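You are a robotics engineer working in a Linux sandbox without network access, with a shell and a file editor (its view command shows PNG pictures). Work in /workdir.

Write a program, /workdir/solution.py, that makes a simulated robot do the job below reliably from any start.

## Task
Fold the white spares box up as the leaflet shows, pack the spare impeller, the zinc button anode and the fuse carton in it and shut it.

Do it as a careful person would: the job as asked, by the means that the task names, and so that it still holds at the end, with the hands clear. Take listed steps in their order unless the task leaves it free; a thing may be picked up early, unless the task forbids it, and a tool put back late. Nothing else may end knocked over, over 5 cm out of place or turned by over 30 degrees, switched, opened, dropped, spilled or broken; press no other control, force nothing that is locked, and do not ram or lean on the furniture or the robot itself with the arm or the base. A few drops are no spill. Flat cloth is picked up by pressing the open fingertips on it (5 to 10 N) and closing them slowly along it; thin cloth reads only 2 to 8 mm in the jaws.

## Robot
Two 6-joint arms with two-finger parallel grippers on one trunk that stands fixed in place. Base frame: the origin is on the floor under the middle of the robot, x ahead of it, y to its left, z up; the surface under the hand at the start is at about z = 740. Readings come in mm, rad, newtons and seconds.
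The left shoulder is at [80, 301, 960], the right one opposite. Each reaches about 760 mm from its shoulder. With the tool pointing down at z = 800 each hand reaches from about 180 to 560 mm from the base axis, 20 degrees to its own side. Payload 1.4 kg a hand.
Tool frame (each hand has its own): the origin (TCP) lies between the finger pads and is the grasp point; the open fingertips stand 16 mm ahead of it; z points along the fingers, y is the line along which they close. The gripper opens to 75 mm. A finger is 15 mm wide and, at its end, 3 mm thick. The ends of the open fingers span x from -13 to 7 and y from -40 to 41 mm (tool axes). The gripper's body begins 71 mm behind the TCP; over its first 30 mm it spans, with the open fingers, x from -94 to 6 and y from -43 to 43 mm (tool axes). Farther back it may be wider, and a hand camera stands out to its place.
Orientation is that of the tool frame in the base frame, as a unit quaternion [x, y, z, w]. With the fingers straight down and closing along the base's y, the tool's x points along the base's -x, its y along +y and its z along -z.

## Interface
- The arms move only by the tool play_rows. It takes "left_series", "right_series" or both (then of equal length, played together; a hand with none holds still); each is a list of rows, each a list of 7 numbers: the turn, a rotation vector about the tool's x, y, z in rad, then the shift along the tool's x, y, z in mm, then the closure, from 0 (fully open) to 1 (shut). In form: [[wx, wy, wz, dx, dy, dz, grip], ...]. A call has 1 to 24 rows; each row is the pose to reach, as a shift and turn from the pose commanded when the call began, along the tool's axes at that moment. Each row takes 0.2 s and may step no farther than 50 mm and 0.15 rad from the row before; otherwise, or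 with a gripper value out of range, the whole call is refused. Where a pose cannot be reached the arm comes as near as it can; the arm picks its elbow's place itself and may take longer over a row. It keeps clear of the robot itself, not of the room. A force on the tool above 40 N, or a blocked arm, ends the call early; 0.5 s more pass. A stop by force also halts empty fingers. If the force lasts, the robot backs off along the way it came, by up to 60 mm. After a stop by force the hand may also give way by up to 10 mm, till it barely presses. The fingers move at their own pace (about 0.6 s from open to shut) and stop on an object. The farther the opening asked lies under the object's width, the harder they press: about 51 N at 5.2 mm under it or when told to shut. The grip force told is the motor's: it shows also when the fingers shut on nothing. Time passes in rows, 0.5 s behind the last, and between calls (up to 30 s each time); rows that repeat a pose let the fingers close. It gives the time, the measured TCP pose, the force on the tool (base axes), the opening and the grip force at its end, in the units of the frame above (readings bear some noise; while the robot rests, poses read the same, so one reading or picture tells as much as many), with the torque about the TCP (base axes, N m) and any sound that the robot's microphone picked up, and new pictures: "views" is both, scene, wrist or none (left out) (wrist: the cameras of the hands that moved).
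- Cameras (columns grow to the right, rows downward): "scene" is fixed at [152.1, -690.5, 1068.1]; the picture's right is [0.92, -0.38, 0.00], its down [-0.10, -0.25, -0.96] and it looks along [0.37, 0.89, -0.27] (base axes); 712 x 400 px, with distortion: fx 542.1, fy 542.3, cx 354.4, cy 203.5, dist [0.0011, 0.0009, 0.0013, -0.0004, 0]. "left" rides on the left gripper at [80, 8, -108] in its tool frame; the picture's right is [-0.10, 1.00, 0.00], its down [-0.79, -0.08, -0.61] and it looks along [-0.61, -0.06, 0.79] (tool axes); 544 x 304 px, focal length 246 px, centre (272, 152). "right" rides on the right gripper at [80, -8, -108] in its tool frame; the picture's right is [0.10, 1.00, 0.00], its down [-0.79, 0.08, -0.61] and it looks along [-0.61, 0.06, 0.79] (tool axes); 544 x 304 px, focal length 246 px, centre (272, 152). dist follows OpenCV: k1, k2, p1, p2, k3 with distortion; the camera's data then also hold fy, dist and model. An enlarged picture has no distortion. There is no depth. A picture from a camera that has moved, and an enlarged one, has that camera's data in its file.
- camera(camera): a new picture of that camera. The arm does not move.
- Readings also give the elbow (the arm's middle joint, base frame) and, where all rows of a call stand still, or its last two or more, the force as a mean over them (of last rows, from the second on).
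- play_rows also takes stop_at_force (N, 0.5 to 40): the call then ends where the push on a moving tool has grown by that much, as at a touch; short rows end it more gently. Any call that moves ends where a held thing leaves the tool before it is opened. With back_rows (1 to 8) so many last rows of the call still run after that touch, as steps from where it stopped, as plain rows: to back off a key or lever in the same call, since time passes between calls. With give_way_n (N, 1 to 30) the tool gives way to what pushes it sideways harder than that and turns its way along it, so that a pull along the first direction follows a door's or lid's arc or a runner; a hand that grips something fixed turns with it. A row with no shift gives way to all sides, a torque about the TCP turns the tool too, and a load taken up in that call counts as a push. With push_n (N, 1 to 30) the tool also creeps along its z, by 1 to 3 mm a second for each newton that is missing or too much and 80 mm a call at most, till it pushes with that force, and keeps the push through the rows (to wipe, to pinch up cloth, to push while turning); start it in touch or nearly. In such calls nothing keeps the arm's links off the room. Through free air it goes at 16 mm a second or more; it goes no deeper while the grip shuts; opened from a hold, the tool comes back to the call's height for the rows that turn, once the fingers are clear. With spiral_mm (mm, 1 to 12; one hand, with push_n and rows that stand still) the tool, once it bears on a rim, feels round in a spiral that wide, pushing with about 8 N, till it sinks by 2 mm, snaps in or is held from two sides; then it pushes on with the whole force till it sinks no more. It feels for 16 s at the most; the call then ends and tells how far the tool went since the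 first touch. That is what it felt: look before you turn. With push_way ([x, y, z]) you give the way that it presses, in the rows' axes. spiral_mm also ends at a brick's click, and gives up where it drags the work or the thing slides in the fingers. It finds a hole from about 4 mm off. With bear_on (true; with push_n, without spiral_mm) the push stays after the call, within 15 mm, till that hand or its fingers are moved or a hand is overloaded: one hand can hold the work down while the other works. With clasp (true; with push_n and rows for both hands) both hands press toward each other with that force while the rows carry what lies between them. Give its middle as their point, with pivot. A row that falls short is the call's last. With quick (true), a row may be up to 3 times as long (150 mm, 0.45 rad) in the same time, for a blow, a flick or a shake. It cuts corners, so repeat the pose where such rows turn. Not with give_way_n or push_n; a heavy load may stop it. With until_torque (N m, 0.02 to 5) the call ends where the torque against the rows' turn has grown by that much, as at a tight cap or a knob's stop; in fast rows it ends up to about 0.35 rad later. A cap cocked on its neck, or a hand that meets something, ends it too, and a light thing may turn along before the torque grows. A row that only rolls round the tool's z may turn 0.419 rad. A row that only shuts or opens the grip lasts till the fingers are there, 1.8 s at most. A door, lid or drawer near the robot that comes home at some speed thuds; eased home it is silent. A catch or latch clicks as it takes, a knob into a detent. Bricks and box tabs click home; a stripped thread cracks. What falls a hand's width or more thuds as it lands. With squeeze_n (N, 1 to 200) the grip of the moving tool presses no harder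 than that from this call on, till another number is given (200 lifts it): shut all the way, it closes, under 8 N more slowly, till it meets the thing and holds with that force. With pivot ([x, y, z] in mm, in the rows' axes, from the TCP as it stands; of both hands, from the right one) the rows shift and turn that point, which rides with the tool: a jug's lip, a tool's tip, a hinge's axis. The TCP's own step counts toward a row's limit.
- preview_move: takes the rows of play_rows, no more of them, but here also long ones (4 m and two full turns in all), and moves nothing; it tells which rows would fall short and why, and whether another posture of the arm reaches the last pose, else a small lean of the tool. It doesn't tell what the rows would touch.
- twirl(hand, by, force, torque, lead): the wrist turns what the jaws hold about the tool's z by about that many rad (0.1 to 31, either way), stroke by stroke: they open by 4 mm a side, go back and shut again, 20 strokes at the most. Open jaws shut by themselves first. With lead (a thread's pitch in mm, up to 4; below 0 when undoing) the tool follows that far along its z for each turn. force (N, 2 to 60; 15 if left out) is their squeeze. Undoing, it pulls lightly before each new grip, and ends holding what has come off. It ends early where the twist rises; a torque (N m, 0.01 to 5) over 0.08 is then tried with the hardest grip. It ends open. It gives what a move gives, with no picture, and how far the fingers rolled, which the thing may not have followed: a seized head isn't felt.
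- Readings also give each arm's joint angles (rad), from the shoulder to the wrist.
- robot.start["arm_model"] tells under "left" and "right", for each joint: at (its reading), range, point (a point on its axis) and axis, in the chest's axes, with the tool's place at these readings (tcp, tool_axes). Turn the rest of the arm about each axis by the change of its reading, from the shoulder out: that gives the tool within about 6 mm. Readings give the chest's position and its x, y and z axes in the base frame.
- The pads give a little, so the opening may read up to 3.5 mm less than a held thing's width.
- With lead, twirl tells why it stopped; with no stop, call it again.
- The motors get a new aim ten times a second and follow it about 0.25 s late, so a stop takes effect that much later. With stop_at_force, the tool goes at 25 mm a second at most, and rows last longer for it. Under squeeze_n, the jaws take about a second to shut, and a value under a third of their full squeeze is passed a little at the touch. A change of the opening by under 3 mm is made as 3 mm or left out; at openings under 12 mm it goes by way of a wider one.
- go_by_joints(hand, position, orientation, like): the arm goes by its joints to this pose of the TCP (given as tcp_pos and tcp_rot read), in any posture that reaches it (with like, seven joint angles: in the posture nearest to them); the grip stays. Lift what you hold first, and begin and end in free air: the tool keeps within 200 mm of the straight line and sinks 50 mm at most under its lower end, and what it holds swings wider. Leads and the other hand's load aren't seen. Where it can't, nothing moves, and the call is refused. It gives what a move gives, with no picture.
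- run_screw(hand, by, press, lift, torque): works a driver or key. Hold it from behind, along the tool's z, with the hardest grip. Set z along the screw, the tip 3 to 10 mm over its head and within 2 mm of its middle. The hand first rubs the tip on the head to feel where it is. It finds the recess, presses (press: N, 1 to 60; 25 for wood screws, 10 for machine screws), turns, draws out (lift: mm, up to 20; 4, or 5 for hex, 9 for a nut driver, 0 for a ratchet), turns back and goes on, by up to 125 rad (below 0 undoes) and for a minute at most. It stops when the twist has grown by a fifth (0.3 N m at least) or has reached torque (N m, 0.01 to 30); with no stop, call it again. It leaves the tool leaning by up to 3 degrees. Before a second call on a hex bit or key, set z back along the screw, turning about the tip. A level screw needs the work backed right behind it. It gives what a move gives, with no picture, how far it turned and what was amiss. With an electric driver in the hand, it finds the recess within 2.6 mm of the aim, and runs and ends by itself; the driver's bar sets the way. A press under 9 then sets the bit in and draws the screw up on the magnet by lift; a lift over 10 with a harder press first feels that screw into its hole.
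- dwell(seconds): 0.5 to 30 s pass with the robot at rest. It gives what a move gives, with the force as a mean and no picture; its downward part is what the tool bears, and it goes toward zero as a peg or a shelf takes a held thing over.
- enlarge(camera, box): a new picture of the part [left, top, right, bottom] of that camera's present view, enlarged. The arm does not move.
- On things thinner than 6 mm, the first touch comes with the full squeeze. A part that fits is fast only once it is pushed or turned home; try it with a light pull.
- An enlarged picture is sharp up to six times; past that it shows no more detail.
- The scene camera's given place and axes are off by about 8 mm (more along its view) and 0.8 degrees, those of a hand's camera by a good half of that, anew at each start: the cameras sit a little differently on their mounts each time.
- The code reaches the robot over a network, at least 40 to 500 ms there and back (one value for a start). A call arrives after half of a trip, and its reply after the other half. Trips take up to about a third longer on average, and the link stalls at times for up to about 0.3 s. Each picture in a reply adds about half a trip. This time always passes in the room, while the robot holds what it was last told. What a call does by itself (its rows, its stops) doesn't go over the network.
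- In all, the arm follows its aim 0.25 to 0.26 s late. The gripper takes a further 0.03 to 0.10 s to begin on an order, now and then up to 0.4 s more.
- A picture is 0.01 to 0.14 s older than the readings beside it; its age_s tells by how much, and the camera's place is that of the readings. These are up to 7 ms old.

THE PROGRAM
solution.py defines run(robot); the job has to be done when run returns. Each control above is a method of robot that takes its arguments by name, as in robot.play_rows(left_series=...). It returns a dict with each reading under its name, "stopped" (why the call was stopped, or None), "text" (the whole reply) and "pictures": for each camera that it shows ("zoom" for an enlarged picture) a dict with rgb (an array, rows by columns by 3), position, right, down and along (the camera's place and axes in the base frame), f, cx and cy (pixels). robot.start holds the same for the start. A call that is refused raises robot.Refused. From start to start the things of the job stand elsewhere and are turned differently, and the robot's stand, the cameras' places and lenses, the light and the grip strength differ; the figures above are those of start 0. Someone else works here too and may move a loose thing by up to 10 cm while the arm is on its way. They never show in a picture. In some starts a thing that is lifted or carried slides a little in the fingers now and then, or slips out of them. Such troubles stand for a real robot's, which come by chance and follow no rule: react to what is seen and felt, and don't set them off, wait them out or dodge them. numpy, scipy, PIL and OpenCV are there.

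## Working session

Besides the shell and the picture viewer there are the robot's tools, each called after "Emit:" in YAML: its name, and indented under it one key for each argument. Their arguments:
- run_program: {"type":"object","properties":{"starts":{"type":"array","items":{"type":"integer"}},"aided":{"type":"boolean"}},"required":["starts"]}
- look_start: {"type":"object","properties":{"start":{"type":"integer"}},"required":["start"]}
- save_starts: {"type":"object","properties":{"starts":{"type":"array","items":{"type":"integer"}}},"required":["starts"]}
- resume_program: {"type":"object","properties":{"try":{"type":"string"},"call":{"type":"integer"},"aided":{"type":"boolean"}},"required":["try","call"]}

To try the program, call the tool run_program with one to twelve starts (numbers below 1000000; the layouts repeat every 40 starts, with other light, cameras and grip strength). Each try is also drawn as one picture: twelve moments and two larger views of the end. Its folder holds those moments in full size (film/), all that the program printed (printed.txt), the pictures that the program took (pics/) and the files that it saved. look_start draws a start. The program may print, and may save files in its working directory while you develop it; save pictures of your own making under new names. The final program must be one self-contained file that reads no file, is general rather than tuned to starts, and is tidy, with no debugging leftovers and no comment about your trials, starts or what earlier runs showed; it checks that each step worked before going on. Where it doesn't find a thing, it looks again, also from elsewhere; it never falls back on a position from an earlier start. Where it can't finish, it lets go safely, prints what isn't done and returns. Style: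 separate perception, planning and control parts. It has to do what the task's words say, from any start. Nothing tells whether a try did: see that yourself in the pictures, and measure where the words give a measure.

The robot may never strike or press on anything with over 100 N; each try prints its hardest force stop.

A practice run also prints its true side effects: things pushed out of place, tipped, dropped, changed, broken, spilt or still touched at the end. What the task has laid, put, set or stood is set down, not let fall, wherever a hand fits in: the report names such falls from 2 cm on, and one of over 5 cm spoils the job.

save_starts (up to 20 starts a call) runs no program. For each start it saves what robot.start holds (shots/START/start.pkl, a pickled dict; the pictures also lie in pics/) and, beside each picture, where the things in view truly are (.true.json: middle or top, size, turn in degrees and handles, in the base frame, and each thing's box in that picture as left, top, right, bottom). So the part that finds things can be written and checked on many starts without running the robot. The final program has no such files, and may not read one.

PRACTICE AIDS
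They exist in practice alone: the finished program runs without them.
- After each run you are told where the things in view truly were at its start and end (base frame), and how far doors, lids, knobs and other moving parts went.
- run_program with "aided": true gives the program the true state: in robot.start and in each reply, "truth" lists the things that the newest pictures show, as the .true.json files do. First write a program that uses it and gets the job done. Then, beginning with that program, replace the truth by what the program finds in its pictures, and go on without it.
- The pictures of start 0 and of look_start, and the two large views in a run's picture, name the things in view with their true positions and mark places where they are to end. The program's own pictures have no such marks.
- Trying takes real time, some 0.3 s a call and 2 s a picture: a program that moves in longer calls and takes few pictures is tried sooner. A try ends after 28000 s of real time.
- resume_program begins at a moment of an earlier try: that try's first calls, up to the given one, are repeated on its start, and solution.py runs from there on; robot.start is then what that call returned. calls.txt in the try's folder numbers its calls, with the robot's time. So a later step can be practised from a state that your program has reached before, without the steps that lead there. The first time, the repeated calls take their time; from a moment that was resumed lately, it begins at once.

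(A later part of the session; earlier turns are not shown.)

Emit:
run_program:
  starts: [452,453,457,460,463,468,469,471,472,474,475,478]
  aided: true

```text
start 452: the program ran to its end; ended at 1635 s after 646 calls; force stops 0; side effects: spares anode was dropped, not set down; zinc button anode was let fall 12 cm into its place; picture: runs/106_start452/film.png
truly, at the start (base frame, mm): white spares box middle [394.0, 52.0, 741.0], turned 178.0 degrees; spare impeller middle [368.0, 318.0, 751.0], turned 151.0 degrees; white spares box inside top [394.0, 50.0, 743.0], turned 178.0 degrees; zinc button anode middle [454.0, 359.0, 750.0], turned 8.0 degrees; fuse carton middle [525.0, -412.0, 750.0], turned 80.0 degrees; white spares box right back ear middle [267.0, -46.0, 741.0], turned to 0.0 degrees (shut 90.0, open 0.0); white spares box right lid wing middle [274.0, -148.0, 741.0], turned to 0.0 degrees (shut 90.0, open 0.0); white spares box right front ear middle [276.0, 159.0, 741.0], turned to -0.0 degrees (shut 90.0, open 0.0); white spares box inner wall middle [401.0, 214.0, 741.0], turned to -0.0 degrees (shut 90.0, open 0.0); white spares box wall top middle [400.0, 185.0, 741.0], turned to -0.0 degrees (shut 90.0, open 0.0); white spares box back wall middle [390.0, -51.0, 741.0], turned to -0.0 degrees (shut 90.0, open 0.0); white spares box front wall middle [398.0, 155.0, 741.0], turned to -0.0 degrees (shut 90.0, open 0.0); white spares box right side middle [271.0, 57.0, 741.0], turned to 0.0 degrees (shut 90.0, open 0.0); white spares box lid middle [386.0, -149.0, 741.0], turned to 0.0 degrees (shut 90.0, open 0.0); white spares box lid flap middle [382.0, -243.0, 741.0], turned to 0.0 degrees (shut 90.0, open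 0.0); white spares box left front ear middle [521.0, 149.0, 741.0], turned to -0.0 degrees (shut 90.0, open 0.0)
truly, at the end (base frame, mm): fuse carton middle [525.0, -412.0, 750.0], turned 80.0 degrees; white spares box wall top middle [405.0, 201.0, 795.0], turned to 88.6 degrees (shut 90.0, open 0.0); white spares box inner wall middle [406.0, 197.0, 769.0], turned to 90.6 degrees (shut 90.0, open 0.0); filter box middle [890.0, 450.0, 795.0], turned -86.0 degrees; white spares box left side middle [512.0, 143.0, 768.0], turned to 89.2 degrees (shut 90.0, open 0.0)
truly, parts that move: white spares box right back ear turns from 90 (shut) to 0 (open) degrees: 0 at the start, -28.6 to 145.9 on the way, 86.8 at the end; white spares box right lid wing turns from 90 (shut) to 0 (open) degrees: 0 at the start, 0 to 150.2 on the way, 89.6 at the end; white spares box right front ear turns from 90 (shut) to 0 (open) degrees: -0 at the start, -29.9 to 145.6 on the way, 89.6 at the end; white spares box inner wall turns from 90 (shut) to 0 (open) degrees: -0 at the start, -0 to 107.9 on the way, 90.6 at the end; white spares box wall top turns from 90 (shut) to 0 (open) degrees: -0 at the start, -0 to 98 on the way, 88.6 at the end; white spares box back wall turns from 90 (shut) to 0 (open) degrees: -0 at the start, -0.6 to 39.1 on the way, 25.7 at the end; white spares box front wall turns from 90 (shut) to 0 (open) degrees: -0 at the start, -0.1 to 90.5 on the way, 89.5 at the end; white spares box right side turns from 90 (shut) to 0 (open) degrees: 0 at the start, 0 to 147 on the way, 89.2 at the end
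A try failed, as INJECTED impeller at [341.1 460.6] uvz [-67.3 406.6  51. ]
A try failed, as INJECTED impeller at [364.  270.7] uvz [-31.  153.9  76.2]
A try failed, as INJECTED impeller at [509.4 248.4] uvz [109.6 116.2 177. ]
A try failed, as INJECTED anode at [453.7 172.3] uvz [ 45.9  47.2 115.7]
FAILED pack the anode 646 Trouble('the anode is not to be found')

start 453: the program ran to its end; ended at 2001 s after 712 calls; force stops 0; side effects: none; picture: runs/106_start453/film.png
truly, at the start (base frame, mm): white spares box middle [478.0, 161.0, 741.0], turned -152.0 degrees; spare impeller middle [532.0, 413.0, 751.0], turned 109.0 degrees; white spares box inside top [479.0, 160.0, 743.0], turned -152.0 degrees; zinc button anode middle [629.0, 386.0, 750.0], turned 0.0 degrees; fuse carton middle [466.0, -264.0, 750.0], turned 130.0 degrees; white spares box right side middle [369.0, 104.0, 741.0], turned to 0.0 degrees (shut 90.0, open 0.0); white spares box right back ear middle [417.0, 13.0, 741.0], turned to 0.0 degrees (shut 90.0, open 0.0); white spares box right front ear middle [321.0, 195.0, 741.0], turned to -0.0 degrees (shut 90.0, open 0.0); white spares box right lid wing middle [474.0, -72.0, 741.0], turned to 0.0 degrees (shut 90.0, open 0.0); white spares box back wall middle [526.0, 70.0, 741.0], turned to -0.0 degrees (shut 90.0, open 0.0); white spares box lid middle [571.0, -17.0, 741.0], turned to 0.0 degrees (shut 90.0, open 0.0); white spares box front wall middle [430.0, 253.0, 741.0], turned to -0.0 degrees (shut 90.0, open 0.0); white spares box wall top middle [416.0, 279.0, 741.0], turned to -0.0 degrees (shut 90.0, open 0.0); white spares box inner wall middle [402.0, 305.0, 741.0], turned to -0.0 degrees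 (shut 90.0, open 0.0); white spares box lid flap middle [615.0, -100.0, 741.0], turned to 0.0 degrees (shut 90.0, open 0.0); white spares box left back ear middle [634.0, 127.0, 741.0], turned to 0.0 degrees (shut 90.0, open 0.0)
truly, at the end (base frame, mm): white spares box middle [442.0, 84.0, 741.0], turned -179.0 degrees
truly, parts that move: white spares box right side turns from 90 (shut) to 0 (open) degrees: 0 at the start, -2 to 146.3 on the way, 89.5 at the end; white spares box right back ear turns from 90 (shut) to 0 (open) degrees: 0 at the start, -27.9 to 146.5 on the way, 89.5 at the end; white spares box right front ear turns from 90 (shut) to 0 (open) degrees: -0 at the start, -27.9 to 145.5 on the way, 89.6 at the end; white spares box right lid wing turns from 90 (shut) to 0 (open) degrees: 0 at the start, 0 to 150.7 on the way, 89.5 at the end; white spares box back wall turns from 90 (shut) to 0 (open) degrees: -0 at the start, -0.6 to 90.5 on the way, 87.6 at the end; white spares box lid turns from 90 (shut) to 0 (open) degrees: 0 at the start, -0.3 to 92.6 on the way, 92.6 at the end; white spares box front wall turns from 90 (shut) to 0 (open) degrees: -0 at the start, -0.1 to 90.5 on the way, 89.5 at the end; white spares box wall top turns from 90 (shut) to 0 (open) degrees: -0 at the start, -0 to 98.2 on the way, 88.5 at the end
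A try failed, as INJECTED carton at [ 440.7 -375.3] uvz [-279.4 -455.8   52.1]
A try failed, as stopped in row 21 (right hand): the arm was blocked (hand on something outside); the commanded pose is now the measured one
A try failed, as the impeller is not in the jaws
A try failed, as INJECTED impeller at [437.5 200.2] uvz [ -5.3 122.6  92.7]
A try failed, as INJECTED impeller at [457.7 227.9] uvz [ 13.7 145.6  63.7]
A try failed, as INJECTED anode at [539.7 203.2] uvz [ 96.9 123.9 102.1]
A try failed, as INJECTED carton at [ 444.4 -252.7] uvz [  -1.4 -331.9   78.5]
A try failed, as INJECTED carton at [ 450.3 -252.2] uvz [   5.1 -332.2   80.5]
ALL DONE 711

start 457: the program ran to its end; ended at 1841 s after 670 calls; force stops 0; side effects: none; picture: runs/106_start457/film.png
truly, at the start (base frame, mm): white spares box middle [470.0, -36.0, 741.0], turned 10.0 degrees; spare impeller middle [540.0, 396.0, 751.0], turned 43.0 degrees; white spares box inside top [469.0, -34.0, 743.0], turned 10.0 degrees; zinc button anode middle [323.0, 343.0, 750.0], turned 35.0 degrees; fuse carton middle [426.0, -374.0, 750.0], turned 99.0 degrees; white spares box left lid wing middle [323.0, 146.0, 741.0], turned to 0.0 degrees (shut 90.0, open 0.0); white spares box left side middle [348.0, -57.0, 741.0], turned to 0.0 degrees (shut 90.0, open 0.0); white spares box lid middle [435.0, 162.0, 741.0], turned to 0.0 degrees (shut 90.0, open 0.0); white spares box left front ear middle [366.0, -158.0, 741.0], turned to -0.0 degrees (shut 90.0, open 0.0); white spares box lid flap middle [418.0, 254.0, 741.0], turned to 0.0 degrees (shut 90.0, open 0.0); white spares box left back ear middle [331.0, 44.0, 741.0], turned to 0.0 degrees (shut 90.0, open 0.0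); white spares box back wall middle [452.0, 66.0, 741.0], turned to -0.0 degrees (shut 90.0, open 0.0); white spares box front wall middle [488.0, -138.0, 741.0], turned to -0.0 degrees (shut 90.0, open 0.0); white spares box right lid wing middle [545.0, 185.0, 741.0], turned to 0.0 degrees (shut 90.0, open 0.0); white spares box wall top middle [493.0, -167.0, 741.0], turned to -0.0 degrees (shut 90.0, open 0.0); white spares box inner wall middle [498.0, -196.0, 741.0], turned to -0.0 degrees (shut 90.0, open 0.0)
truly, at the end (base frame, mm): white spares box middle [363.0, -3.0, 741.0], turned 5.0 degrees
truly, parts that move: white spares box left lid wing turns from 90 (shut) to 0 (open) degrees: 0 at the start, 0 to 148.5 on the way, 88.5 at the end; white spares box left side turns from 90 (shut) to 0 (open) degrees: 0 at the start, 0 to 147.6 on the way, 89.4 at the end; white spares box lid turns from 90 (shut) to 0 (open) degrees: 0 at the start, -0.2 to 91.7 on the way, 91.7 at the end; white spares box left front ear turns from 90 (shut) to 0 (open) degrees: -0 at the start, -32.1 to 144.8 on the way, 89.6 at the end; white spares box lid flap turns from 90 (shut) to 0 (open) degrees: 0 at the start, -12.6 to 122.5 on the way, 87.9 at the end; white spares box left back ear turns from 90 (shut) to 0 (open) degrees: 0 at the start, -31 to 146.2 on the way, 89.4 at the end; white spares box back wall turns from 90 (shut) to 0 (open) degrees: -0 at the start, -1.2 to 90.4 on the way, 87.5 at the end; white spares box front wall turns from 90 (shut) to 0 (open) degrees: -0 at the start, -0.1 to 90.5 on the way, 89.5 at the end
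A try failed, as INJECTED anode at [320.7 500.5] uvz [ -52.5 -556.    52.2]
A try failed, as INJECTED impeller at [476.7 207.8] uvz [  39.4 -335.9   52.4]
A try failed, as INJECTED anode at [324.3 422.1] uvz [-131.5 -532.3   52.4]
A try failed, as INJECTED carton at [ 421.5 -331.4] uvz [ 42.  207.3  54.2]
A try failed, as INJECTED carton at [ 420.4 -199.6] uvz [ 28.8  74.7 152.3]
ALL DONE 668

start 460: the program ran to its end; ended at 1790 s after 612 calls; force stops 0; side effects: none; picture: runs/106_start460/film.png
truly, at the start (base frame, mm): white spares box middle [339.0, 166.0, 741.0], turned 178.0 degrees; spare impeller middle [489.0, 546.0, 751.0], turned -40.0 degrees; white spares box inside top [339.0, 164.0, 743.0], turned 178.0 degrees; zinc button anode middle [224.0, 421.0, 750.0], turned 175.0 degrees; fuse carton middle [431.0, -268.0, 750.0], turned -171.0 degrees; white spares box right lid wing middle [221.0, -35.0, 741.0], turned to 0.0 degrees (shut 90.0, open 0.0); white spares box lid middle [333.0, -36.0, 741.0], turned to 0.0 degrees (shut 90.0, open 0.0); white spares box back wall middle [336.0, 62.0, 741.0], turned to -0.0 degrees (shut 90.0, open 0.0); white spares box right back ear middle [213.0, 67.0, 741.0], turned to 0.0 degrees (shut 90.0, open 0.0); white spares box lid flap middle [330.0, -129.0, 741.0], turned to 0.0 degrees (shut 90.0, open 0.0); white spares box left lid wing middle [445.0, -42.0, 741.0], turned to 0.0 degrees (shut 90.0, open 0.0); white spares box right side middle [216.0, 169.0, 741.0], turned to 0.0 degrees (shut 90.0, open 0.0); white spares box inner wall middle [344.0, 328.0, 741.0], turned to -0.0 degrees (shut 90.0, open 0.0); white spares box left back ear middle [459.0, 59.0,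 741.0], turned to 0.0 degrees (shut 90.0, open 0.0); white spares box wall top middle [343.0, 299.0, 741.0], turned to -0.0 degrees (shut 90.0, open 0.0); white spares box front wall middle [342.0, 269.0, 741.0], turned to -0.0 degrees (shut 90.0, open 0.0)
truly, at the end (base frame, mm): white spares box wall top middle [401.0, 194.0, 795.0], turned to 86.8 degrees (shut 90.0, open 0.0); white spares box front wall middle [400.0, 197.0, 768.0], turned to 89.5 degrees (shut 90.0, open 0.0); white spares box lid flap middle [402.0, 186.0, 775.0], turned to 88.3 degrees (shut 90.0, open 0.0); white spares box inner wall middle [401.0, 190.0, 769.0], turned to 92.4 degrees (shut 90.0, open 0.0)
truly, parts that move: white spares box right lid wing turns from 90 (shut) to 0 (open) degrees: 0 at the start, 0 to 151 on the way, 89.4 at the end; white spares box lid turns from 90 (shut) to 0 (open) degrees: 0 at the start, -3.6 to 91.3 on the way, 91.3 at the end; white spares box back wall turns from 90 (shut) to 0 (open) degrees: -0 at the start, -1.1 to 90.5 on the way, 87.5 at the end; white spares box right back ear turns from 90 (shut) to 0 (open) degrees: 0 at the start, -27 to 146.4 on the way, 89.4 at the end; white spares box lid flap turns from 90 (shut) to 0 (open) degrees: 0 at the start, -18.1 to 121.5 on the way, 88.3 at the end; white spares box left lid wing turns from 90 (shut) to 0 (open) degrees: 0 at the start, -0.2 to 150 on the way, 89.1 at the end; white spares box right side turns from 90 (shut) to 0 (open) degrees: 0 at the start, 0 to 145.9 on the way, 89.3 at the end; white spares box inner wall turns from 90 (shut) to 0 (open) degrees: -0 at the start, -0.1 to 109.9 on the way, 92.4 at the end
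A try failed, as INJECTED impeller at [452.4 453.3] uvz [ 82.  321.7  51.6]
A try failed, as INJECTED carton at [ 481.4 -198.8] uvz [  46.1 -328.7   81.5]
ALL DONE 610

start 463: the program ran to its end; ended at 1598 s after 523 calls; force stops 0; side effects: none; picture: runs/106_start463/film.png
truly, at the start (base frame, mm): white spares box middle [527.0, 37.0, 741.0], turned 157.0 degrees; spare impeller middle [525.0, 357.0, 751.0], turned -77.0 degrees; white spares box inside top [527.0, 36.0, 743.0], turned 157.0 degrees; zinc button anode middle [721.0, 238.0, 750.0], turned -2.0 degrees; fuse carton middle [510.0, -398.0, 750.0], turned 57.0 degrees; white spares box right lid wing middle [345.0, -108.0, 741.0], turned to 0.0 degrees (shut 90.0, open 0.0); white spares box right back ear middle [374.0, -10.0, 741.0], turned to 0.0 degrees (shut 90.0, open 0.0); white spares box lid middle [450.0, -149.0, 741.0], turned to 0.0 degrees (shut 90.0, open 0.0); white spares box lid flap middle [414.0, -235.0, 741.0], turned to 0.0 degrees (shut 90.0, open 0.0); white spares box back wall middle [488.0, -58.0, 741.0], turned to -0.0 degrees (shut 90.0, open 0.0); white spares box right side middle [414.0, 85.0, 741.0], turned to 0.0 degrees (shut 90.0, open 0.0); white spares box right front ear middle [453.0, 179.0, 741.0], turned to -0.0 degrees (shut 90.0, open 0.0); white spares box left lid wing middle [552.0, -195.0, 741.0], turned to 0.0 degrees (shut 90.0, open 0.0); white spares box left back ear middle [601.0, -105.0, 741.0], turned to 0.0 degrees (shut 90.0, open 0.0); white spares box front wall middle [567.0, 132.0, 741.0], turned to -0.0 degrees (shut 90.0, open 0.0); white spares box wall top middle [579.0, 160.0, 741.0], turned to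 -0.0 degrees (shut 90.0, open 0.0)
truly, at the end (base frame, mm): white spares box middle [415.0, 125.0, 741.0], turned -172.0 degrees; spare impeller middle [374.0, 138.0, 754.0], turned 114.0 degrees; white spares box inside top [415.0, 123.0, 743.0], turned -172.0 degrees; zinc button anode middle [773.0, 258.0, 750.0], turned -2.0 degrees; fuse carton middle [510.0, -398.0, 750.0], turned 57.0 degrees; white spares box left side middle [511.0, 137.0, 768.0], turned to 89.2 degrees (shut 90.0, open 0.0); white spares box wall top middle [405.0, 197.0, 795.0], turned to 88.2 degrees (shut 90.0, open 0.0); white spares box inner wall middle [406.0, 194.0, 769.0], turned to 91.1 degrees (shut 90.0, open 0.0); white spares box left back ear middle [492.0, 59.0, 768.0], turned to 87.0 degrees (shut 90.0, open 0.0); white spares box left lid wing middle [530.0, -36.0, 825.0], turned to 89.7 degrees (shut 90.0, open 0.0); white spares box back wall middle [428.0, 25.0, 754.0], turned to 27.0 degrees (shut 90.0, open 0.0); white spares box right side middle [319.0, 112.0, 768.0], turned to 89.6 degrees (shut 90.0, open 0.0); white spares box right back ear middle [358.0, 42.0, 768.0], turned to 87.0 degrees (shut 90.0, open 0.0); white spares box lid middle [439.0, -57.0, 806.0], turned to 7.6 degrees (shut 90.0, open 0.0); box leaflet middle [870.0, -34.0, 873.0], turned -84.0 degrees; filter box middle [940.0, 450.0, 795.0], turned -86.0 degrees
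truly, parts that move: white spares box right lid wing turns from 90 (shut) to 0 (open) degrees: 0 at the start, 0 to 149.2 on the way, 89.1 at the end; white spares box right back ear turns from 90 (shut) to 0 (open) degrees: 0 at the start, -38.8 to 146 on the way, 87 at the end; white spares box lid turns from 90 (shut) to 0 (open) degrees: 0 at the start, -0.2 to 15.1 on the way, 7.6 at the end; white spares box lid flap turns from 90 (shut) to 0 (open) degrees: 0 at the start, -18.7 to 121.7 on the way, 72.3 at the end; white spares box back wall turns from 90 (shut) to 0 (open) degrees: -0 at the start, -0.7 to 39.7 on the way, 27 at the end; white spares box right side turns from 90 (shut) to 0 (open) degrees: 0 at the start, 0 to 149.4 on the way, 89.6 at the end; white spares box right front ear turns from 90 (shut) to 0 (open) degrees: -0 at the start, -39.4 to 145.8 on the way, 89.6 at the end; white spares box left lid wing turns from 90 (shut) to 0 (open) degrees: 0 at the start, -0.3 to 150.2 on the way, 89.7 at the end
A try failed, as INJECTED impeller at [494.1 316.9] uvz [105.7 180.5  52.2]
A try failed, as INJECTED impeller at [466.1 271.7] uvz [ 69.2 142.   77. ]
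FAILED pack the anode 523 Trouble('the anode is out of reach')

start 468: the program ran to its end; ended at 2102 s after 752 calls; force stops 0; side effects: none; picture: runs/106_start468/film.png
truly, at the start (base frame, mm): white spares box middle [290.0, 12.0, 741.0], turned -158.0 degrees; spare impeller middle [341.0, 291.0, 751.0], turned -137.0 degrees; white spares box inside top [291.0, 10.0, 743.0], turned -158.0 degrees; zinc button anode middle [251.0, 301.0, 750.0], turned 129.0 degrees; fuse carton middle [307.0, -373.0, 750.0], turned 71.0 degrees; white spares box back wall middle [329.0, -84.0, 741.0], turned to -0.0 degrees (shut 90.0, open 0.0); white spares box lid middle [367.0, -174.0, 741.0], turned to 0.0 degrees (shut 90.0, open 0.0); white spares box right back ear middle [215.0, -130.0, 741.0], turned to 0.0 degrees (shut 90.0, open 0.0); white spares box right lid wing middle [264.0, -220.0, 741.0], turned to 0.0 degrees (shut 90.0, open 0.0); white spares box left back ear middle [443.0, -36.0, 741.0], turned to 0.0 degrees (shut 90.0, open 0.0); white spares box left lid wing middle [472.0, -135.0, 741.0], turned to 0.0 degrees (shut 90.0, open 0.0); white spares box right side middle [176.0, -35.0, 741.0], turned to 0.0 degrees (shut 90.0, open 0.0); white spares box lid flap middle [402.0, -261.0, 741.0], turned to 0.0 degrees (shut 90.0, open 0.0); white spares box left front ear middle [365.0, 153.0, 741.0], turned to -0.0 degrees (shut 90.0, open 0.0); white spares box left side middle [404.0, 59.0, 741.0], turned to 0.0 degrees (shut 90.0, open 0.0); white spares box inner wall middle [229.0, 162.0, 741.0], turned to -0.0 degrees (shut 90.0, open 0.0)
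truly, at the end (base frame, mm): white spares box wall top middle [367.0, 232.0, 795.0], turned to 88.6 degrees (shut 90.0, open 0.0); white spares box front wall middle [366.0, 236.0, 768.0], turned to 89.5 degrees (shut 90.0, open 0.0); white spares box lid flap middle [367.0, 224.0, 774.0], turned to 87.7 degrees (shut 90.0, open 0.0); white spares box inner wall middle [367.0, 229.0, 769.0], turned to 90.6 degrees (shut 90.0, open 0.0); white spares box right lid wing middle [282.0, 146.0, 775.0], turned to 88.5 degrees (shut 90.0, open 0.0); white spares box right side middle [278.0, 150.0, 768.0], turned to 89.6 degrees (shut 90.0, open 0.0)
truly, parts that move: white spares box back wall turns from 90 (shut) to 0 (open) degrees: -0 at the start, -0.9 to 90.5 on the way, 87.6 at the end; white spares box lid turns from 90 (shut) to 0 (open) degrees: 0 at the start, -0.3 to 91.9 on the way, 91.9 at the end; white spares box right back ear turns from 90 (shut) to 0 (open) degrees: 0 at the start, -53.9 to 144.5 on the way, 89.5 at the end; white spares box right lid wing turns from 90 (shut) to 0 (open) degrees: 0 at the start, 0 to 149 on the way, 88.5 at the end; white spares box left back ear turns from 90 (shut) to 0 (open) degrees: 0 at the start, -23.9 to 145.6 on the way, 89.4 at the end; white spares box left lid wing turns from 90 (shut) to 0 (open) degrees: 0 at the start, 0 to 149.8 on the way, 89.2 at the end; white spares box right side turns from 90 (shut) to 0 (open) degrees: 0 at the start, 0 to 153.4 on the way, 89.6 at the end; white spares box lid flap turns from 90 (shut) to 0 (open) degrees: 0 at the start, -15.5 to 122.8 on the way, 87.7 at the end
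A try failed, as INJECTED anode at [263.1 308.9] uvz [ 86.1 284.1  53.4]
A try failed, as the right jaws read 0.0 mm where they should hold card
A try failed, as INJECTED impeller at [340.9 409.8] uvz [ -4.5 250.8  52.1]
A try failed, as INJECTED anode at [459.4 303.1] uvz [100.1 131.9  68.9]
A try failed, as INJECTED carton at [ 324.  -298.7] uvz [ -97.1 -450.3   53.5]
ALL DONE 751

start 469: the program ran to its end; ended at 621 s after 270 calls; force stops 0; side effects: spare impeller was let fall 3 cm into its place; picture: runs/106_start469/film.png
truly, at the start (base frame, mm): white spares box middle [294.0, -216.0, 741.0], turned -55.0 degrees; spare impeller middle [310.0, 36.0, 751.0], turned -51.0 degrees; white spares box inside top [295.0, -215.0, 743.0], turned -55.0 degrees; zinc button anode middle [572.0, -14.0, 750.0], turned -95.0 degrees; white spares box right front ear middle [281.0, -376.0, 741.0], turned to -0.0 degrees (shut 90.0, open 0.0); white spares box left back ear middle [307.0, -56.0, 741.0], turned to 0.0 degrees (shut 90.0, open 0.0); white spares box right side middle [365.0, -317.0, 741.0], turned to 0.0 degrees (shut 90.0, open 0.0); white spares box front wall middle [210.0, -275.0, 741.0], turned to -0.0 degrees (shut 90.0, open 0.0); white spares box wall top middle [185.0, -293.0, 741.0], turned to -0.0 degrees (shut 90.0, open 0.0); white spares box left lid wing middle [396.0, -6.0, 741.0], turned to 0.0 degrees (shut 90.0, open 0.0); white spares box left side middle [223.0, -115.0, 741.0], turned to 0.0 degrees (shut 90.0, open 0.0); white spares box inner wall middle [161.0, -310.0, 741.0], turned to -0.0 degrees (shut 90.0, open 0.0); white spares box back wall middle [378.0, -156.0, 741.0], turned to -0.0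 degrees (shut 90.0, open 0.0); white spares box right back ear middle [449.0, -257.0, 741.0], turned to 0.0 degrees (shut 90.0, open 0.0); white spares box lid middle [458.0, -100.0, 741.0], turned to 0.0 degrees (shut 90.0, open 0.0); white spares box left front ear middle [139.0, -174.0, 741.0], turned to -0.0 degrees (shut 90.0, open 0.0)
truly, at the end (base frame, mm): white spares box middle [294.0, -216.0, 741.0], turned -55.0 degrees; spare impeller middle [364.0, -211.0, 754.0], turned -103.0 degrees; white spares box inside top [295.0, -215.0, 743.0], turned -55.0 degrees; zinc button anode middle [572.0, -14.0, 750.0], turned -95.0 degrees; fine line tape middle [262.0, -856.0, 749.0], turned -135.0 degrees; brad box middle [-35.0, -1153.0, 757.0], turned -129.0 degrees; white spares box lid flap middle [535.0, -46.0, 741.0], turned to -0.0 degrees (shut 90.0, open 0.0)
truly, parts that move: white spares box right front ear turns from 90 (shut) to 0 (open) degrees: -0 at the start, -0 to -0 on the way, -0 at the end; white spares box left back ear turns from 90 (shut) to 0 (open) degrees: 0 at the start, 0 to 0 on the way, 0 at the end; white spares box right side turns from 90 (shut) to 0 (open) degrees: 0 at the start, 0 to 0 on the way, 0 at the end; white spares box front wall turns from 90 (shut) to 0 (open) degrees: -0 at the start, -0 to -0 on the way, -0 at the end; white spares box wall top turns from 90 (shut) to 0 (open) degrees: -0 at the start, -0 to -0 on the way, -0 at the end; white spares box left lid wing turns from 90 (shut) to 0 (open) degrees: 0 at the start, 0 to 0 on the way, 0 at the end; white spares box left side turns from 90 (shut) to 0 (open) degrees: 0 at the start, 0 to 0 on the way, 0 at the end; white spares box inner wall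 turns from 90 (shut) to 0 (open) degrees: -0 at the start, -0 to -0 on the way, -0 at the end
A try failed, as INJECTED impeller at [ 364.3 -273.9] uvz [ 92.5 -29.8  52.1]
FAILED lay the flat box within reach 270 Trouble('the impeller is not to be found')

start 471: the program ran to its end; ended at 1893 s after 674 calls; force stops 0; side effects: none; picture: runs/106_start471/film.png
truly, at the start (base frame, mm): white spares box middle [327.0, 205.0, 741.0], turned 166.0 degrees; spare impeller middle [289.0, 479.0, 751.0], turned 30.0 degrees; white spares box inside top [327.0, 204.0, 743.0], turned 166.0 degrees; zinc button anode middle [372.0, 413.0, 750.0], turned -89.0 degrees; fuse carton middle [383.0, -241.0, 750.0], turned 134.0 degrees; white spares box inner wall middle [366.0, 363.0, 741.0], turned to -0.0 degrees (shut 90.0, open 0.0); white spares box wall top middle [359.0, 335.0, 741.0], turned to -0.0 degrees (shut 90.0, open 0.0); white spares box front wall middle [352.0, 306.0, 741.0], turned to -0.0 degrees (shut 90.0, open 0.0); white spares box lid middle [280.0, 10.0, 741.0], turned to 0.0 degrees (shut 90.0, open 0.0); white spares box right front ear middle [232.0, 334.0, 741.0], turned to -0.0 degrees (shut 90.0, open 0.0); white spares box back wall middle [303.0, 105.0, 741.0], turned to -0.0 degrees (shut 90.0, open 0.0); white spares box right lid wing middle [170.0, 33.0, 741.0], turned to 0.0 degrees (shut 90.0, open 0.0); white spares box right back ear middle [184.0, 135.0, 741.0], turned to 0.0 degrees (shut 90.0, open 0.0); white spares box lid flap middle [258.0, -81.0, 741.0], turned to 0.0 degrees (shut 90.0, open 0.0); white spares box left lid wing middle [388.0, -20.0, 741.0], turned to 0.0 degrees (shut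 90.0, open 0.0); white spares box left front ear middle [471.0, 276.0, 741.0], turned to -0.0 degrees (shut 90.0, open 0.0)
truly, at the end (base frame, mm): white spares box middle [417.0, 101.0, 741.0], turned -174.0 degrees; white spares box wall top middle [409.0, 174.0, 795.0], turned to 89.0 degrees (shut 90.0, open 0.0)
truly, parts that move: white spares box inner wall turns from 90 (shut) to 0 (open) degrees: -0 at the start, -0 to 108.3 on the way, 90.3 at the end; white spares box wall top turns from 90 (shut) to 0 (open) degrees: -0 at the start, -0 to 98 on the way, 89 at the end; white spares box front wall turns from 90 (shut) to 0 (open) degrees: -0 at the start, -0.1 to 90.5 on the way, 89.5 at the end; white spares box lid turns from 90 (shut) to 0 (open) degrees: 0 at the start, -1.4 to 91.5 on the way, 91.5 at the end; white spares box right front ear turns from 90 (shut) to 0 (open) degrees: -0 at the start, -28.7 to 145.5 on the way, 89.6 at the end; white spares box back wall turns from 90 (shut) to 0 (open) degrees: -0 at the start, -0.6 to 90.5 on the way, 87.5 at the end; white spares box right lid wing turns from 90 (shut) to 0 (open) degrees: 0 at the start, 0 to 150.8 on the way, 90 at the end; white spares box right back ear turns from 90 (shut) to 0 (open) degrees: 0 at the start, -27.9 to 146.4 on the way, 89.4 at the end
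A try failed, as stopped in row 5 (right hand): the held thing left the tool; the commanded pose is now the measured one
A try failed, as INJECTED impeller at [356.8 319.7] uvz [-29.9 223.4 115.8]
A try failed, as INJECTED anode at [414.  259.7] uvz [ 19.2 155.6  75.3]
A try failed, as INJECTED carton at [ 518.2 -209.4] uvz [  66.9 -319.7  147.1]
A try failed, as INJECTED carton at [ 508.6 -213.5] uvz [  55.9 -323.8  113.8]
ALL DONE 673

start 472: the program ran to its end; ended at 1903 s after 638 calls; force stops 0; side effects: none; picture: runs/106_start472/film.png
truly, at the start (base frame, mm): white spares box middle [339.0, 78.0, 741.0], turned -146.0 degrees; spare impeller middle [330.0, 428.0, 751.0], turned -97.0 degrees; white spares box inside top [340.0, 77.0, 743.0], turned -146.0 degrees; zinc button anode middle [533.0, 167.0, 750.0], turned -131.0 degrees; fuse carton middle [398.0, -443.0, 750.0], turned -22.0 degrees; white spares box right back ear middle [295.0, -76.0, 741.0], turned to 0.0 degrees (shut 90.0, open 0.0); white spares box right lid wing middle [361.0, -154.0, 741.0], turned to 0.0 degrees (shut 90.0, open 0.0); white spares box back wall middle [397.0, -8.0, 741.0], turned to -0.0 degrees (shut 90.0, open 0.0); white spares box lid middle [452.0, -89.0, 741.0], turned to 0.0 degrees (shut 90.0, open 0.0); white spares box right side middle [237.0, 9.0, 741.0], turned to 0.0 degrees (shut 90.0, open 0.0); white spares box lid flap middle [504.0, -166.0, 741.0], turned to 0.0 degrees (shut 90.0, open 0.0); white spares box left front ear middle [384.0, 232.0, 741.0], turned to -0.0 degrees (shut 90.0, open 0.0); white spares box wall top middle [264.0, 188.0, 741.0], turned to -0.0 degrees (shut 90.0, open 0.0); white spares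 box inner wall middle [248.0, 213.0, 741.0], turned to -0.0 degrees (shut 90.0, open 0.0); white spares box front wall middle [281.0, 164.0, 741.0], turned to -0.0 degrees (shut 90.0, open 0.0); white spares box left lid wing middle [547.0, -29.0, 741.0], turned to 0.0 degrees (shut 90.0, open 0.0)
truly, at the end (base frame, mm): white spares box wall top middle [404.0, 199.0, 795.0], turned to 88.2 degrees (shut 90.0, open 0.0)
truly, parts that move: white spares box right back ear turns from 90 (shut) to 0 (open) degrees: 0 at the start, -28.6 to 145.2 on the way, 89.4 at the end; white spares box right lid wing turns from 90 (shut) to 0 (open) degrees: 0 at the start, 0 to 150.1 on the way, 89.4 at the end; white spares box back wall turns from 90 (shut) to 0 (open) degrees: -0 at the start, -1 to 90.5 on the way, 87.5 at the end; white spares box lid turns from 90 (shut) to 0 (open) degrees: 0 at the start, -0.3 to 90.9 on the way, 90.9 at the end; white spares box right side turns from 90 (shut) to 0 (open) degrees: 0 at the start, 0 to 147 on the way, 89.3 at the end; white spares box lid flap turns from 90 (shut) to 0 (open) degrees: 0 at the start, -17.3 to 123.2 on the way, 88.6 at the end; white spares box left front ear turns from 90 (shut) to 0 (open) degrees: -0 at the start, -25.8 to 146.2 on the way, 89.6 at the end; white spares box wall top turns from 90 (shut) to 0 (open) degrees: -0 at the start, -0 to 98.2 on the way, 88.2 at the end
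A try failed, as INJECTED anode at [498.5 379.7] uvz [298.  162.7  27.3]
A try failed, as INJECTED impeller at [356.4 257.9] uvz [-39.1 138.5  76.9]
A try failed, as INJECTED anode at [476.3 234.9] uvz [ 75.9 103.1 120.1]
A try failed, as INJECTED carton at [ 471.6 -193.2] uvz [  19.9 -320.5  129.3]
A try failed, as INJECTED carton at [ 476.8 -197. ] uvz [  25.6 -326.2  102.3]
ALL DONE 636

start 474: the program ran to its end; ended at 1878 s after 681 calls; force stops 0; side effects: spares anode was dropped, not set down; zinc button anode was let fall 7 cm into its place; picture: runs/106_start474/film.png
truly, at the start (base frame, mm): white spares box middle [480.0, 103.0, 741.0], turned 157.0 degrees; spare impeller middle [503.0, 462.0, 751.0], turned -174.0 degrees; white spares box inside top [480.0, 101.0, 743.0], turned 157.0 degrees; zinc button anode middle [541.0, 367.0, 750.0], turned -130.0 degrees; fuse carton middle [597.0, -127.0, 750.0], turned 11.0 degrees; white spares box right lid wing middle [298.0, -43.0, 741.0], turned to 0.0 degrees (shut 90.0, open 0.0); white spares box right back ear middle [327.0, 55.0, 741.0], turned to 0.0 degrees (shut 90.0, open 0.0); white spares box lid middle [403.0, -83.0, 741.0], turned to 0.0 degrees (shut 90.0, open 0.0); white spares box back wall middle [441.0, 7.0, 741.0], turned to -0.0 degrees (shut 90.0, open 0.0); white spares box lid flap middle [367.0, -169.0, 741.0], turned to 0.0 degrees (shut 90.0, open 0.0); white spares box right side middle [367.0, 150.0, 741.0], turned to 0.0 degrees (shut 90.0, open 0.0); white spares box left lid wing middle [505.0, -129.0, 741.0], turned to 0.0 degrees (shut 90.0, open 0.0); white spares box left back ear middle [554.0, -39.0, 741.0], turned to 0.0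 degrees (shut 90.0, open 0.0); white spares box right front ear middle [407.0, 245.0, 741.0], turned to -0.0 degrees (shut 90.0, open 0.0); white spares box front wall middle [520.0, 198.0, 741.0], turned to -0.0 degrees (shut 90.0, open 0.0); white spares box left side middle [594.0, 55.0, 741.0], turned to 0.0 degrees (shut 90.0, open 0.0)
truly, at the end (base frame, mm): white spares box middle [401.0, 102.0, 741.0], turned -174.0 degrees; spare impeller middle [355.0, 116.0, 754.0], turned -5.0 degrees; white spares box inside top [401.0, 100.0, 743.0], turned -174.0 degrees; zinc button anode middle [468.0, 138.0, 753.0], turned 175.0 degrees; fuse carton middle [548.0, -511.0, 750.0], turned -19.0 degrees; white spares box lid flap middle [426.0, -130.0, 870.0], turned to 72.3 degrees (shut 90.0, open 0.0); fine line tape middle [940.0, -470.0, 749.0], turned -90.0 degrees
truly, parts that move: white spares box right lid wing turns from 90 (shut) to 0 (open) degrees: 0 at the start, 0 to 149 on the way, 88.9 at the end; white spares box right back ear turns from 90 (shut) to 0 (open) degrees: 0 at the start, -28.5 to 146.2 on the way, 87 at the end; white spares box lid turns from 90 (shut) to 0 (open) degrees: 0 at the start, -0.5 to 15.1 on the way, 9 at the end; white spares box back wall turns from 90 (shut) to 0 (open) degrees: -0 at the start, -0.6 to 40.4 on the way, 26.7 at the end; white spares box lid flap turns from 90 (shut) to 0 (open) degrees: 0 at the start, -18.1 to 121.8 on the way, 72.3 at the end; white spares box right side turns from 90 (shut) to 0 (open) degrees: 0 at the start, -0.4 to 147 on the way, 89.1 at the end; white spares box left lid wing turns from 90 (shut) to 0 (open) degrees: 0 at the start, 0 to 150.5 on the way, 89.9 at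 the end; white spares box left back ear turns from 90 (shut) to 0 (open) degrees: 0 at the start, -26.5 to 145.7 on the way, 86.7 at the end
A try failed, as stopped in row 4 (right hand): the held thing left the tool; the commanded pose is now the measured one
A try failed, as INJECTED carton at [ 513.8 -403.7] uvz [ 225.3 -455.4   50.8]
A try failed, as the card does not stay folded
A try failed, as INJECTED impeller at [409.2 231.9] uvz [ 22.8 124.9  99. ]
A try failed, as INJECTED anode at [457.6 162.3] uvz [61.7 50.9 89.1]
FAILED pack the anode 681 Trouble('the anode is not to be found')

start 475: the program ran to its end; ended at 1637 s after 629 calls; force stops 0; side effects: none; picture: runs/106_start475/film.png
truly, at the start (base frame, mm): white spares box middle [354.0, 55.0, 741.0], turned -178.0 degrees; spare impeller middle [314.0, 360.0, 751.0], turned 137.0 degrees; white spares box inside top [354.0, 53.0, 743.0], turned -178.0 degrees; zinc button anode middle [408.0, 293.0, 750.0], turned 128.0 degrees; fuse carton middle [422.0, -425.0, 750.0], turned 141.0 degrees; white spares box wall top middle [349.0, 188.0, 741.0], turned to -0.0 degrees (shut 90.0, open 0.0); white spares box inner wall middle [348.0, 217.0, 741.0], turned to -0.0 degrees (shut 90.0, open 0.0); white spares box back wall middle [357.0, -48.0, 741.0], turned to -0.0 degrees (shut 90.0, open 0.0); white spares box front wall middle [350.0, 158.0, 741.0], turned to -0.0 degrees (shut 90.0, open 0.0); white spares box lid middle [361.0, -146.0, 741.0], turned to 0.0 degrees (shut 90.0, open 0.0); white spares box right back ear middle [234.0, -52.0, 741.0], turned to 0.0 degrees (shut 90.0, open 0.0); white spares box right lid wing middle [248.0, -153.0, 741.0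], turned to 0.0 degrees (shut 90.0, open 0.0); white spares box right front ear middle [227.0, 153.0, 741.0], turned to -0.0 degrees (shut 90.0, open 0.0); white spares box left front ear middle [473.0, 162.0, 741.0], turned to -0.0 degrees (shut 90.0, open 0.0); white spares box left back ear middle [480.0, -43.0, 741.0], turned to 0.0 degrees (shut 90.0, open 0.0); white spares box left lid wing middle [473.0, -146.0, 741.0], turned to 0.0 degrees (shut 90.0, open 0.0)
truly, at the end (base frame, mm): white spares box wall top middle [417.0, 177.0, 795.0], turned to 87.8 degrees (shut 90.0, open 0.0)
truly, parts that move: white spares box wall top turns from 90 (shut) to 0 (open) degrees: -0 at the start, -0 to 98.1 on the way, 87.8 at the end; white spares box inner wall turns from 90 (shut) to 0 (open) degrees: -0 at the start, -0 to 109.7 on the way, 91.4 at the end; white spares box back wall turns from 90 (shut) to 0 (open) degrees: -0 at the start, -0.6 to 90.5 on the way, 87.4 at the end; white spares box front wall turns from 90 (shut) to 0 (open) degrees: -0 at the start, -0.1 to 90.5 on the way, 89.5 at the end; white spares box lid turns from 90 (shut) to 0 (open) degrees: 0 at the start, -0.3 to 90.4 on the way, 90.4 at the end; white spares box right back ear turns from 90 (shut) to 0 (open) degrees: 0 at the start, -27.8 to 145.2 on the way, 89.4 at the end; white spares box right lid wing turns from 90 (shut) to 0 (open) degrees: 0 at the start, 0 to 149.7 on the way, 89.2 at the end; white spares box right front ear turns from 90 (shut) to 0 (open) degrees: -0 at the start, -27.9 to 144.9 on the way, 89.6 at the end
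A try failed, as INJECTED anode at [440.4 350.2] uvz [104.4 295.2  50.3]
A try failed, as INJECTED impeller at [330.6 269.2] uvz [-62.  179.2  50.9]
A try failed, as INJECTED impeller at [376.7 119.2] uvz [-38.2  23.1  35. ]
A try failed, as INJECTED anode at [443.5 250.7] uvz [ 41.6 144.7  68.3]
A try failed, as INJECTED carton at [ 429.9 -241.9] uvz [ -30.  -343.1   53.6]
ALL DONE 628

start 478: the program ran to its end; ended at 1751 s after 618 calls; force stops 0; side effects: none; picture: runs/106_start478/film.png
truly, at the start (base frame, mm): white spares box middle [479.0, 147.0, 741.0], turned -166.0 degrees; spare impeller middle [325.0, 467.0, 751.0], turned 86.0 degrees; white spares box inside top [480.0, 145.0, 743.0], turned -166.0 degrees; zinc button anode middle [538.0, 502.0, 750.0], turned 51.0 degrees; fuse carton middle [466.0, -329.0, 750.0], turned -126.0 degrees; white spares box right front ear middle [335.0, 216.0, 741.0], turned to -0.0 degrees (shut 90.0, open 0.0); white spares box right back ear middle [385.0, 17.0, 741.0], turned to 0.0 degrees (shut 90.0, open 0.0); white spares box right side middle [360.0, 117.0, 741.0], turned to 0.0 degrees (shut 90.0, open 0.0); white spares box inner wall middle [440.0, 304.0, 741.0], turned to -0.0 degrees (shut 90.0, open 0.0); white spares box wall top middle [447.0, 276.0, 741.0], turned to -0.0 degrees (shut 90.0, open 0.0); white spares box front wall middle [454.0, 247.0, 741.0], turned to -0.0 degrees (shut 90.0, open 0.0); white spares box right lid wing middle [420.0, -79.0, 741.0], turned to 0.0 degrees (shut 90.0, open 0.0); white spares box back wall middle [504.0, 46.0, 741.0], turned to -0.0 degrees (shut 90.0, open 0.0); white spares box lid middle [528.0, -49.0, 741.0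], turned to 0.0 degrees (shut 90.0, open 0.0); white spares box left front ear middle [574.0, 276.0, 741.0], turned to -0.0 degrees (shut 90.0, open 0.0); white spares box lid flap middle [551.0, -139.0, 741.0], turned to 0.0 degrees (shut 90.0, open 0.0)
truly, at the end (base frame, mm): white spares box middle [414.0, 109.0, 741.0], turned -173.0 degrees; white spares box wall top middle [406.0, 182.0, 795.0], turned to 88.0 degrees (shut 90.0, open 0.0)
truly, parts that move: white spares box right front ear turns from 90 (shut) to 0 (open) degrees: -0 at the start, -27.1 to 146.5 on the way, 89.6 at the end; white spares box right back ear turns from 90 (shut) to 0 (open) degrees: 0 at the start, -26.1 to 145.1 on the way, 89.4 at the end; white spares box right side turns from 90 (shut) to 0 (open) degrees: 0 at the start, 0 to 145.6 on the way, 89.3 at the end; white spares box inner wall turns from 90 (shut) to 0 (open) degrees: -0 at the start, -0 to 106.9 on the way, 91.2 at the end; white spares box wall top turns from 90 (shut) to 0 (open) degrees: -0 at the start, -0 to 98.1 on the way, 88 at the end; white spares box front wall turns from 90 (shut) to 0 (open) degrees: -0 at the start, -0.1 to 90.5 on the way, 89.5 at the end; white spares box right lid wing turns from 90 (shut) to 0 (open) degrees: 0 at the start, 0 to 149.6 on the way, 89.1 at the end; white spares box back wall turns from 90 (shut) to 0 (open) degrees: -0 at the start, -0.4 to 90.5 on the way, 87.5 at the end
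A try failed, as INJECTED impeller at [342.4 349.2] uvz [-45.4 253.   51.1]
A try failed, as INJECTED anode at [530.  454.8] uvz [148.  337.6  50.9]
A try failed, as the carton is not in the jaws
A try failed, as INJECTED carton at [ 513.2 -210.2] uvz [  66.7 -316.4  175.8]
ALL DONE 617
```

```bash
cd /workdir && grep -n "spares\|STAGE\|PRINT\|grasp\|leaflet" runs/106_start463/log.txt | cut -c1-200 | grep -v "STAGE \([2-9]\|1[0-4]\) "
```

```text
1:STAGE 0 look over the table call 0 clock 0 21:54:55
4:  spares 57 r carton(510,-402,55.5) err[ 3.7 -2.2]
5:  spares 59 l impeller(526,358,0.0) err[1.6 2.4]
6:  spares 61 l anode(720,235,0.0) err[-0.2  0. ]
7:  leaflet (770,-45,6.0) table 0.0 [ 275.5 -699.8] [915.5 600.2] tray (414,40,180.0)=24 | lid (386,0,180.0)=24 | wing+ (456,140,180.0)=24 | wing- (456,140,168.0)=24 | flap (456,140,-174.0)=24 | shut 
9:STAGE 1 lay the flat box within reach call 61 clock 147 21:56:55
107:STAGE 15 fold the flap call 420 clock 1320 22:11:00
112:STAGE 16 pack the impeller call 438 clock 1393 22:12:18
114:  spares 447 l impeller(526,358,0.0) err[0.5 2.8]
115:  spares 454 l impeller(526,358,0.0) err[1.5 2.8]
117:  grasp impeller 458 ('left', '(524,361,137.2)', 0, '->', '(372,142,97.4)', 47.5)
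118:  PRINT A try failed, as INJECTED impeller at [494.1 316.9] uvz [105.7 180.5  52.2]
120:  spares 469 l impeller(524,360,0.0) err[-2.   1.8]
121:  spares 471 l impeller(526,360,0.0) err[0.5 2.8]
122:  spares 473 l impeller(526,360,0.0) err[0.  2.8]
123:  spares 478 l impeller(528,358,0.0) err[ 1.5 -0.2]
125:  grasp impeller 482 ('left', '(525,360,137.4)', 0, '->', '(375,140,97.2)', 47.9)
126:  PRINT A try failed, as INJECTED impeller at [466.1 271.7] uvz [ 69.2 142.   77. ]
128:  spares 492 l impeller(466,272,0.0) err[0.2 2.7]
129:  spares 494 l impeller(464,269,0.0) err[-1.8  0.2]
130:  spares 497 l impeller(466,270,0.0) err[0.2 1.2]
132:  grasp impeller 501 ('left', '(465,267,-109.4)', 0, '->', '(374,141,97.1)', 46.4)
136:STAGE 17 pack the anode call 513 clock 1577 22:14:24
137:  spares 515 l anode(719,238,0.0) err[-1.7  1.8]
138:  grasp anode 515 None
139:  spares 517 l anode(720,239,0.0) err[-0.7  2.8]
140:  spares 521 l
141:  spares 523 l anode(770,254,0.0) err[-2.2 -1.5]
142:  grasp anode 523 None
143:  PRINT FAILED pack the anode 523 Trouble('the anode is out of reach')
```

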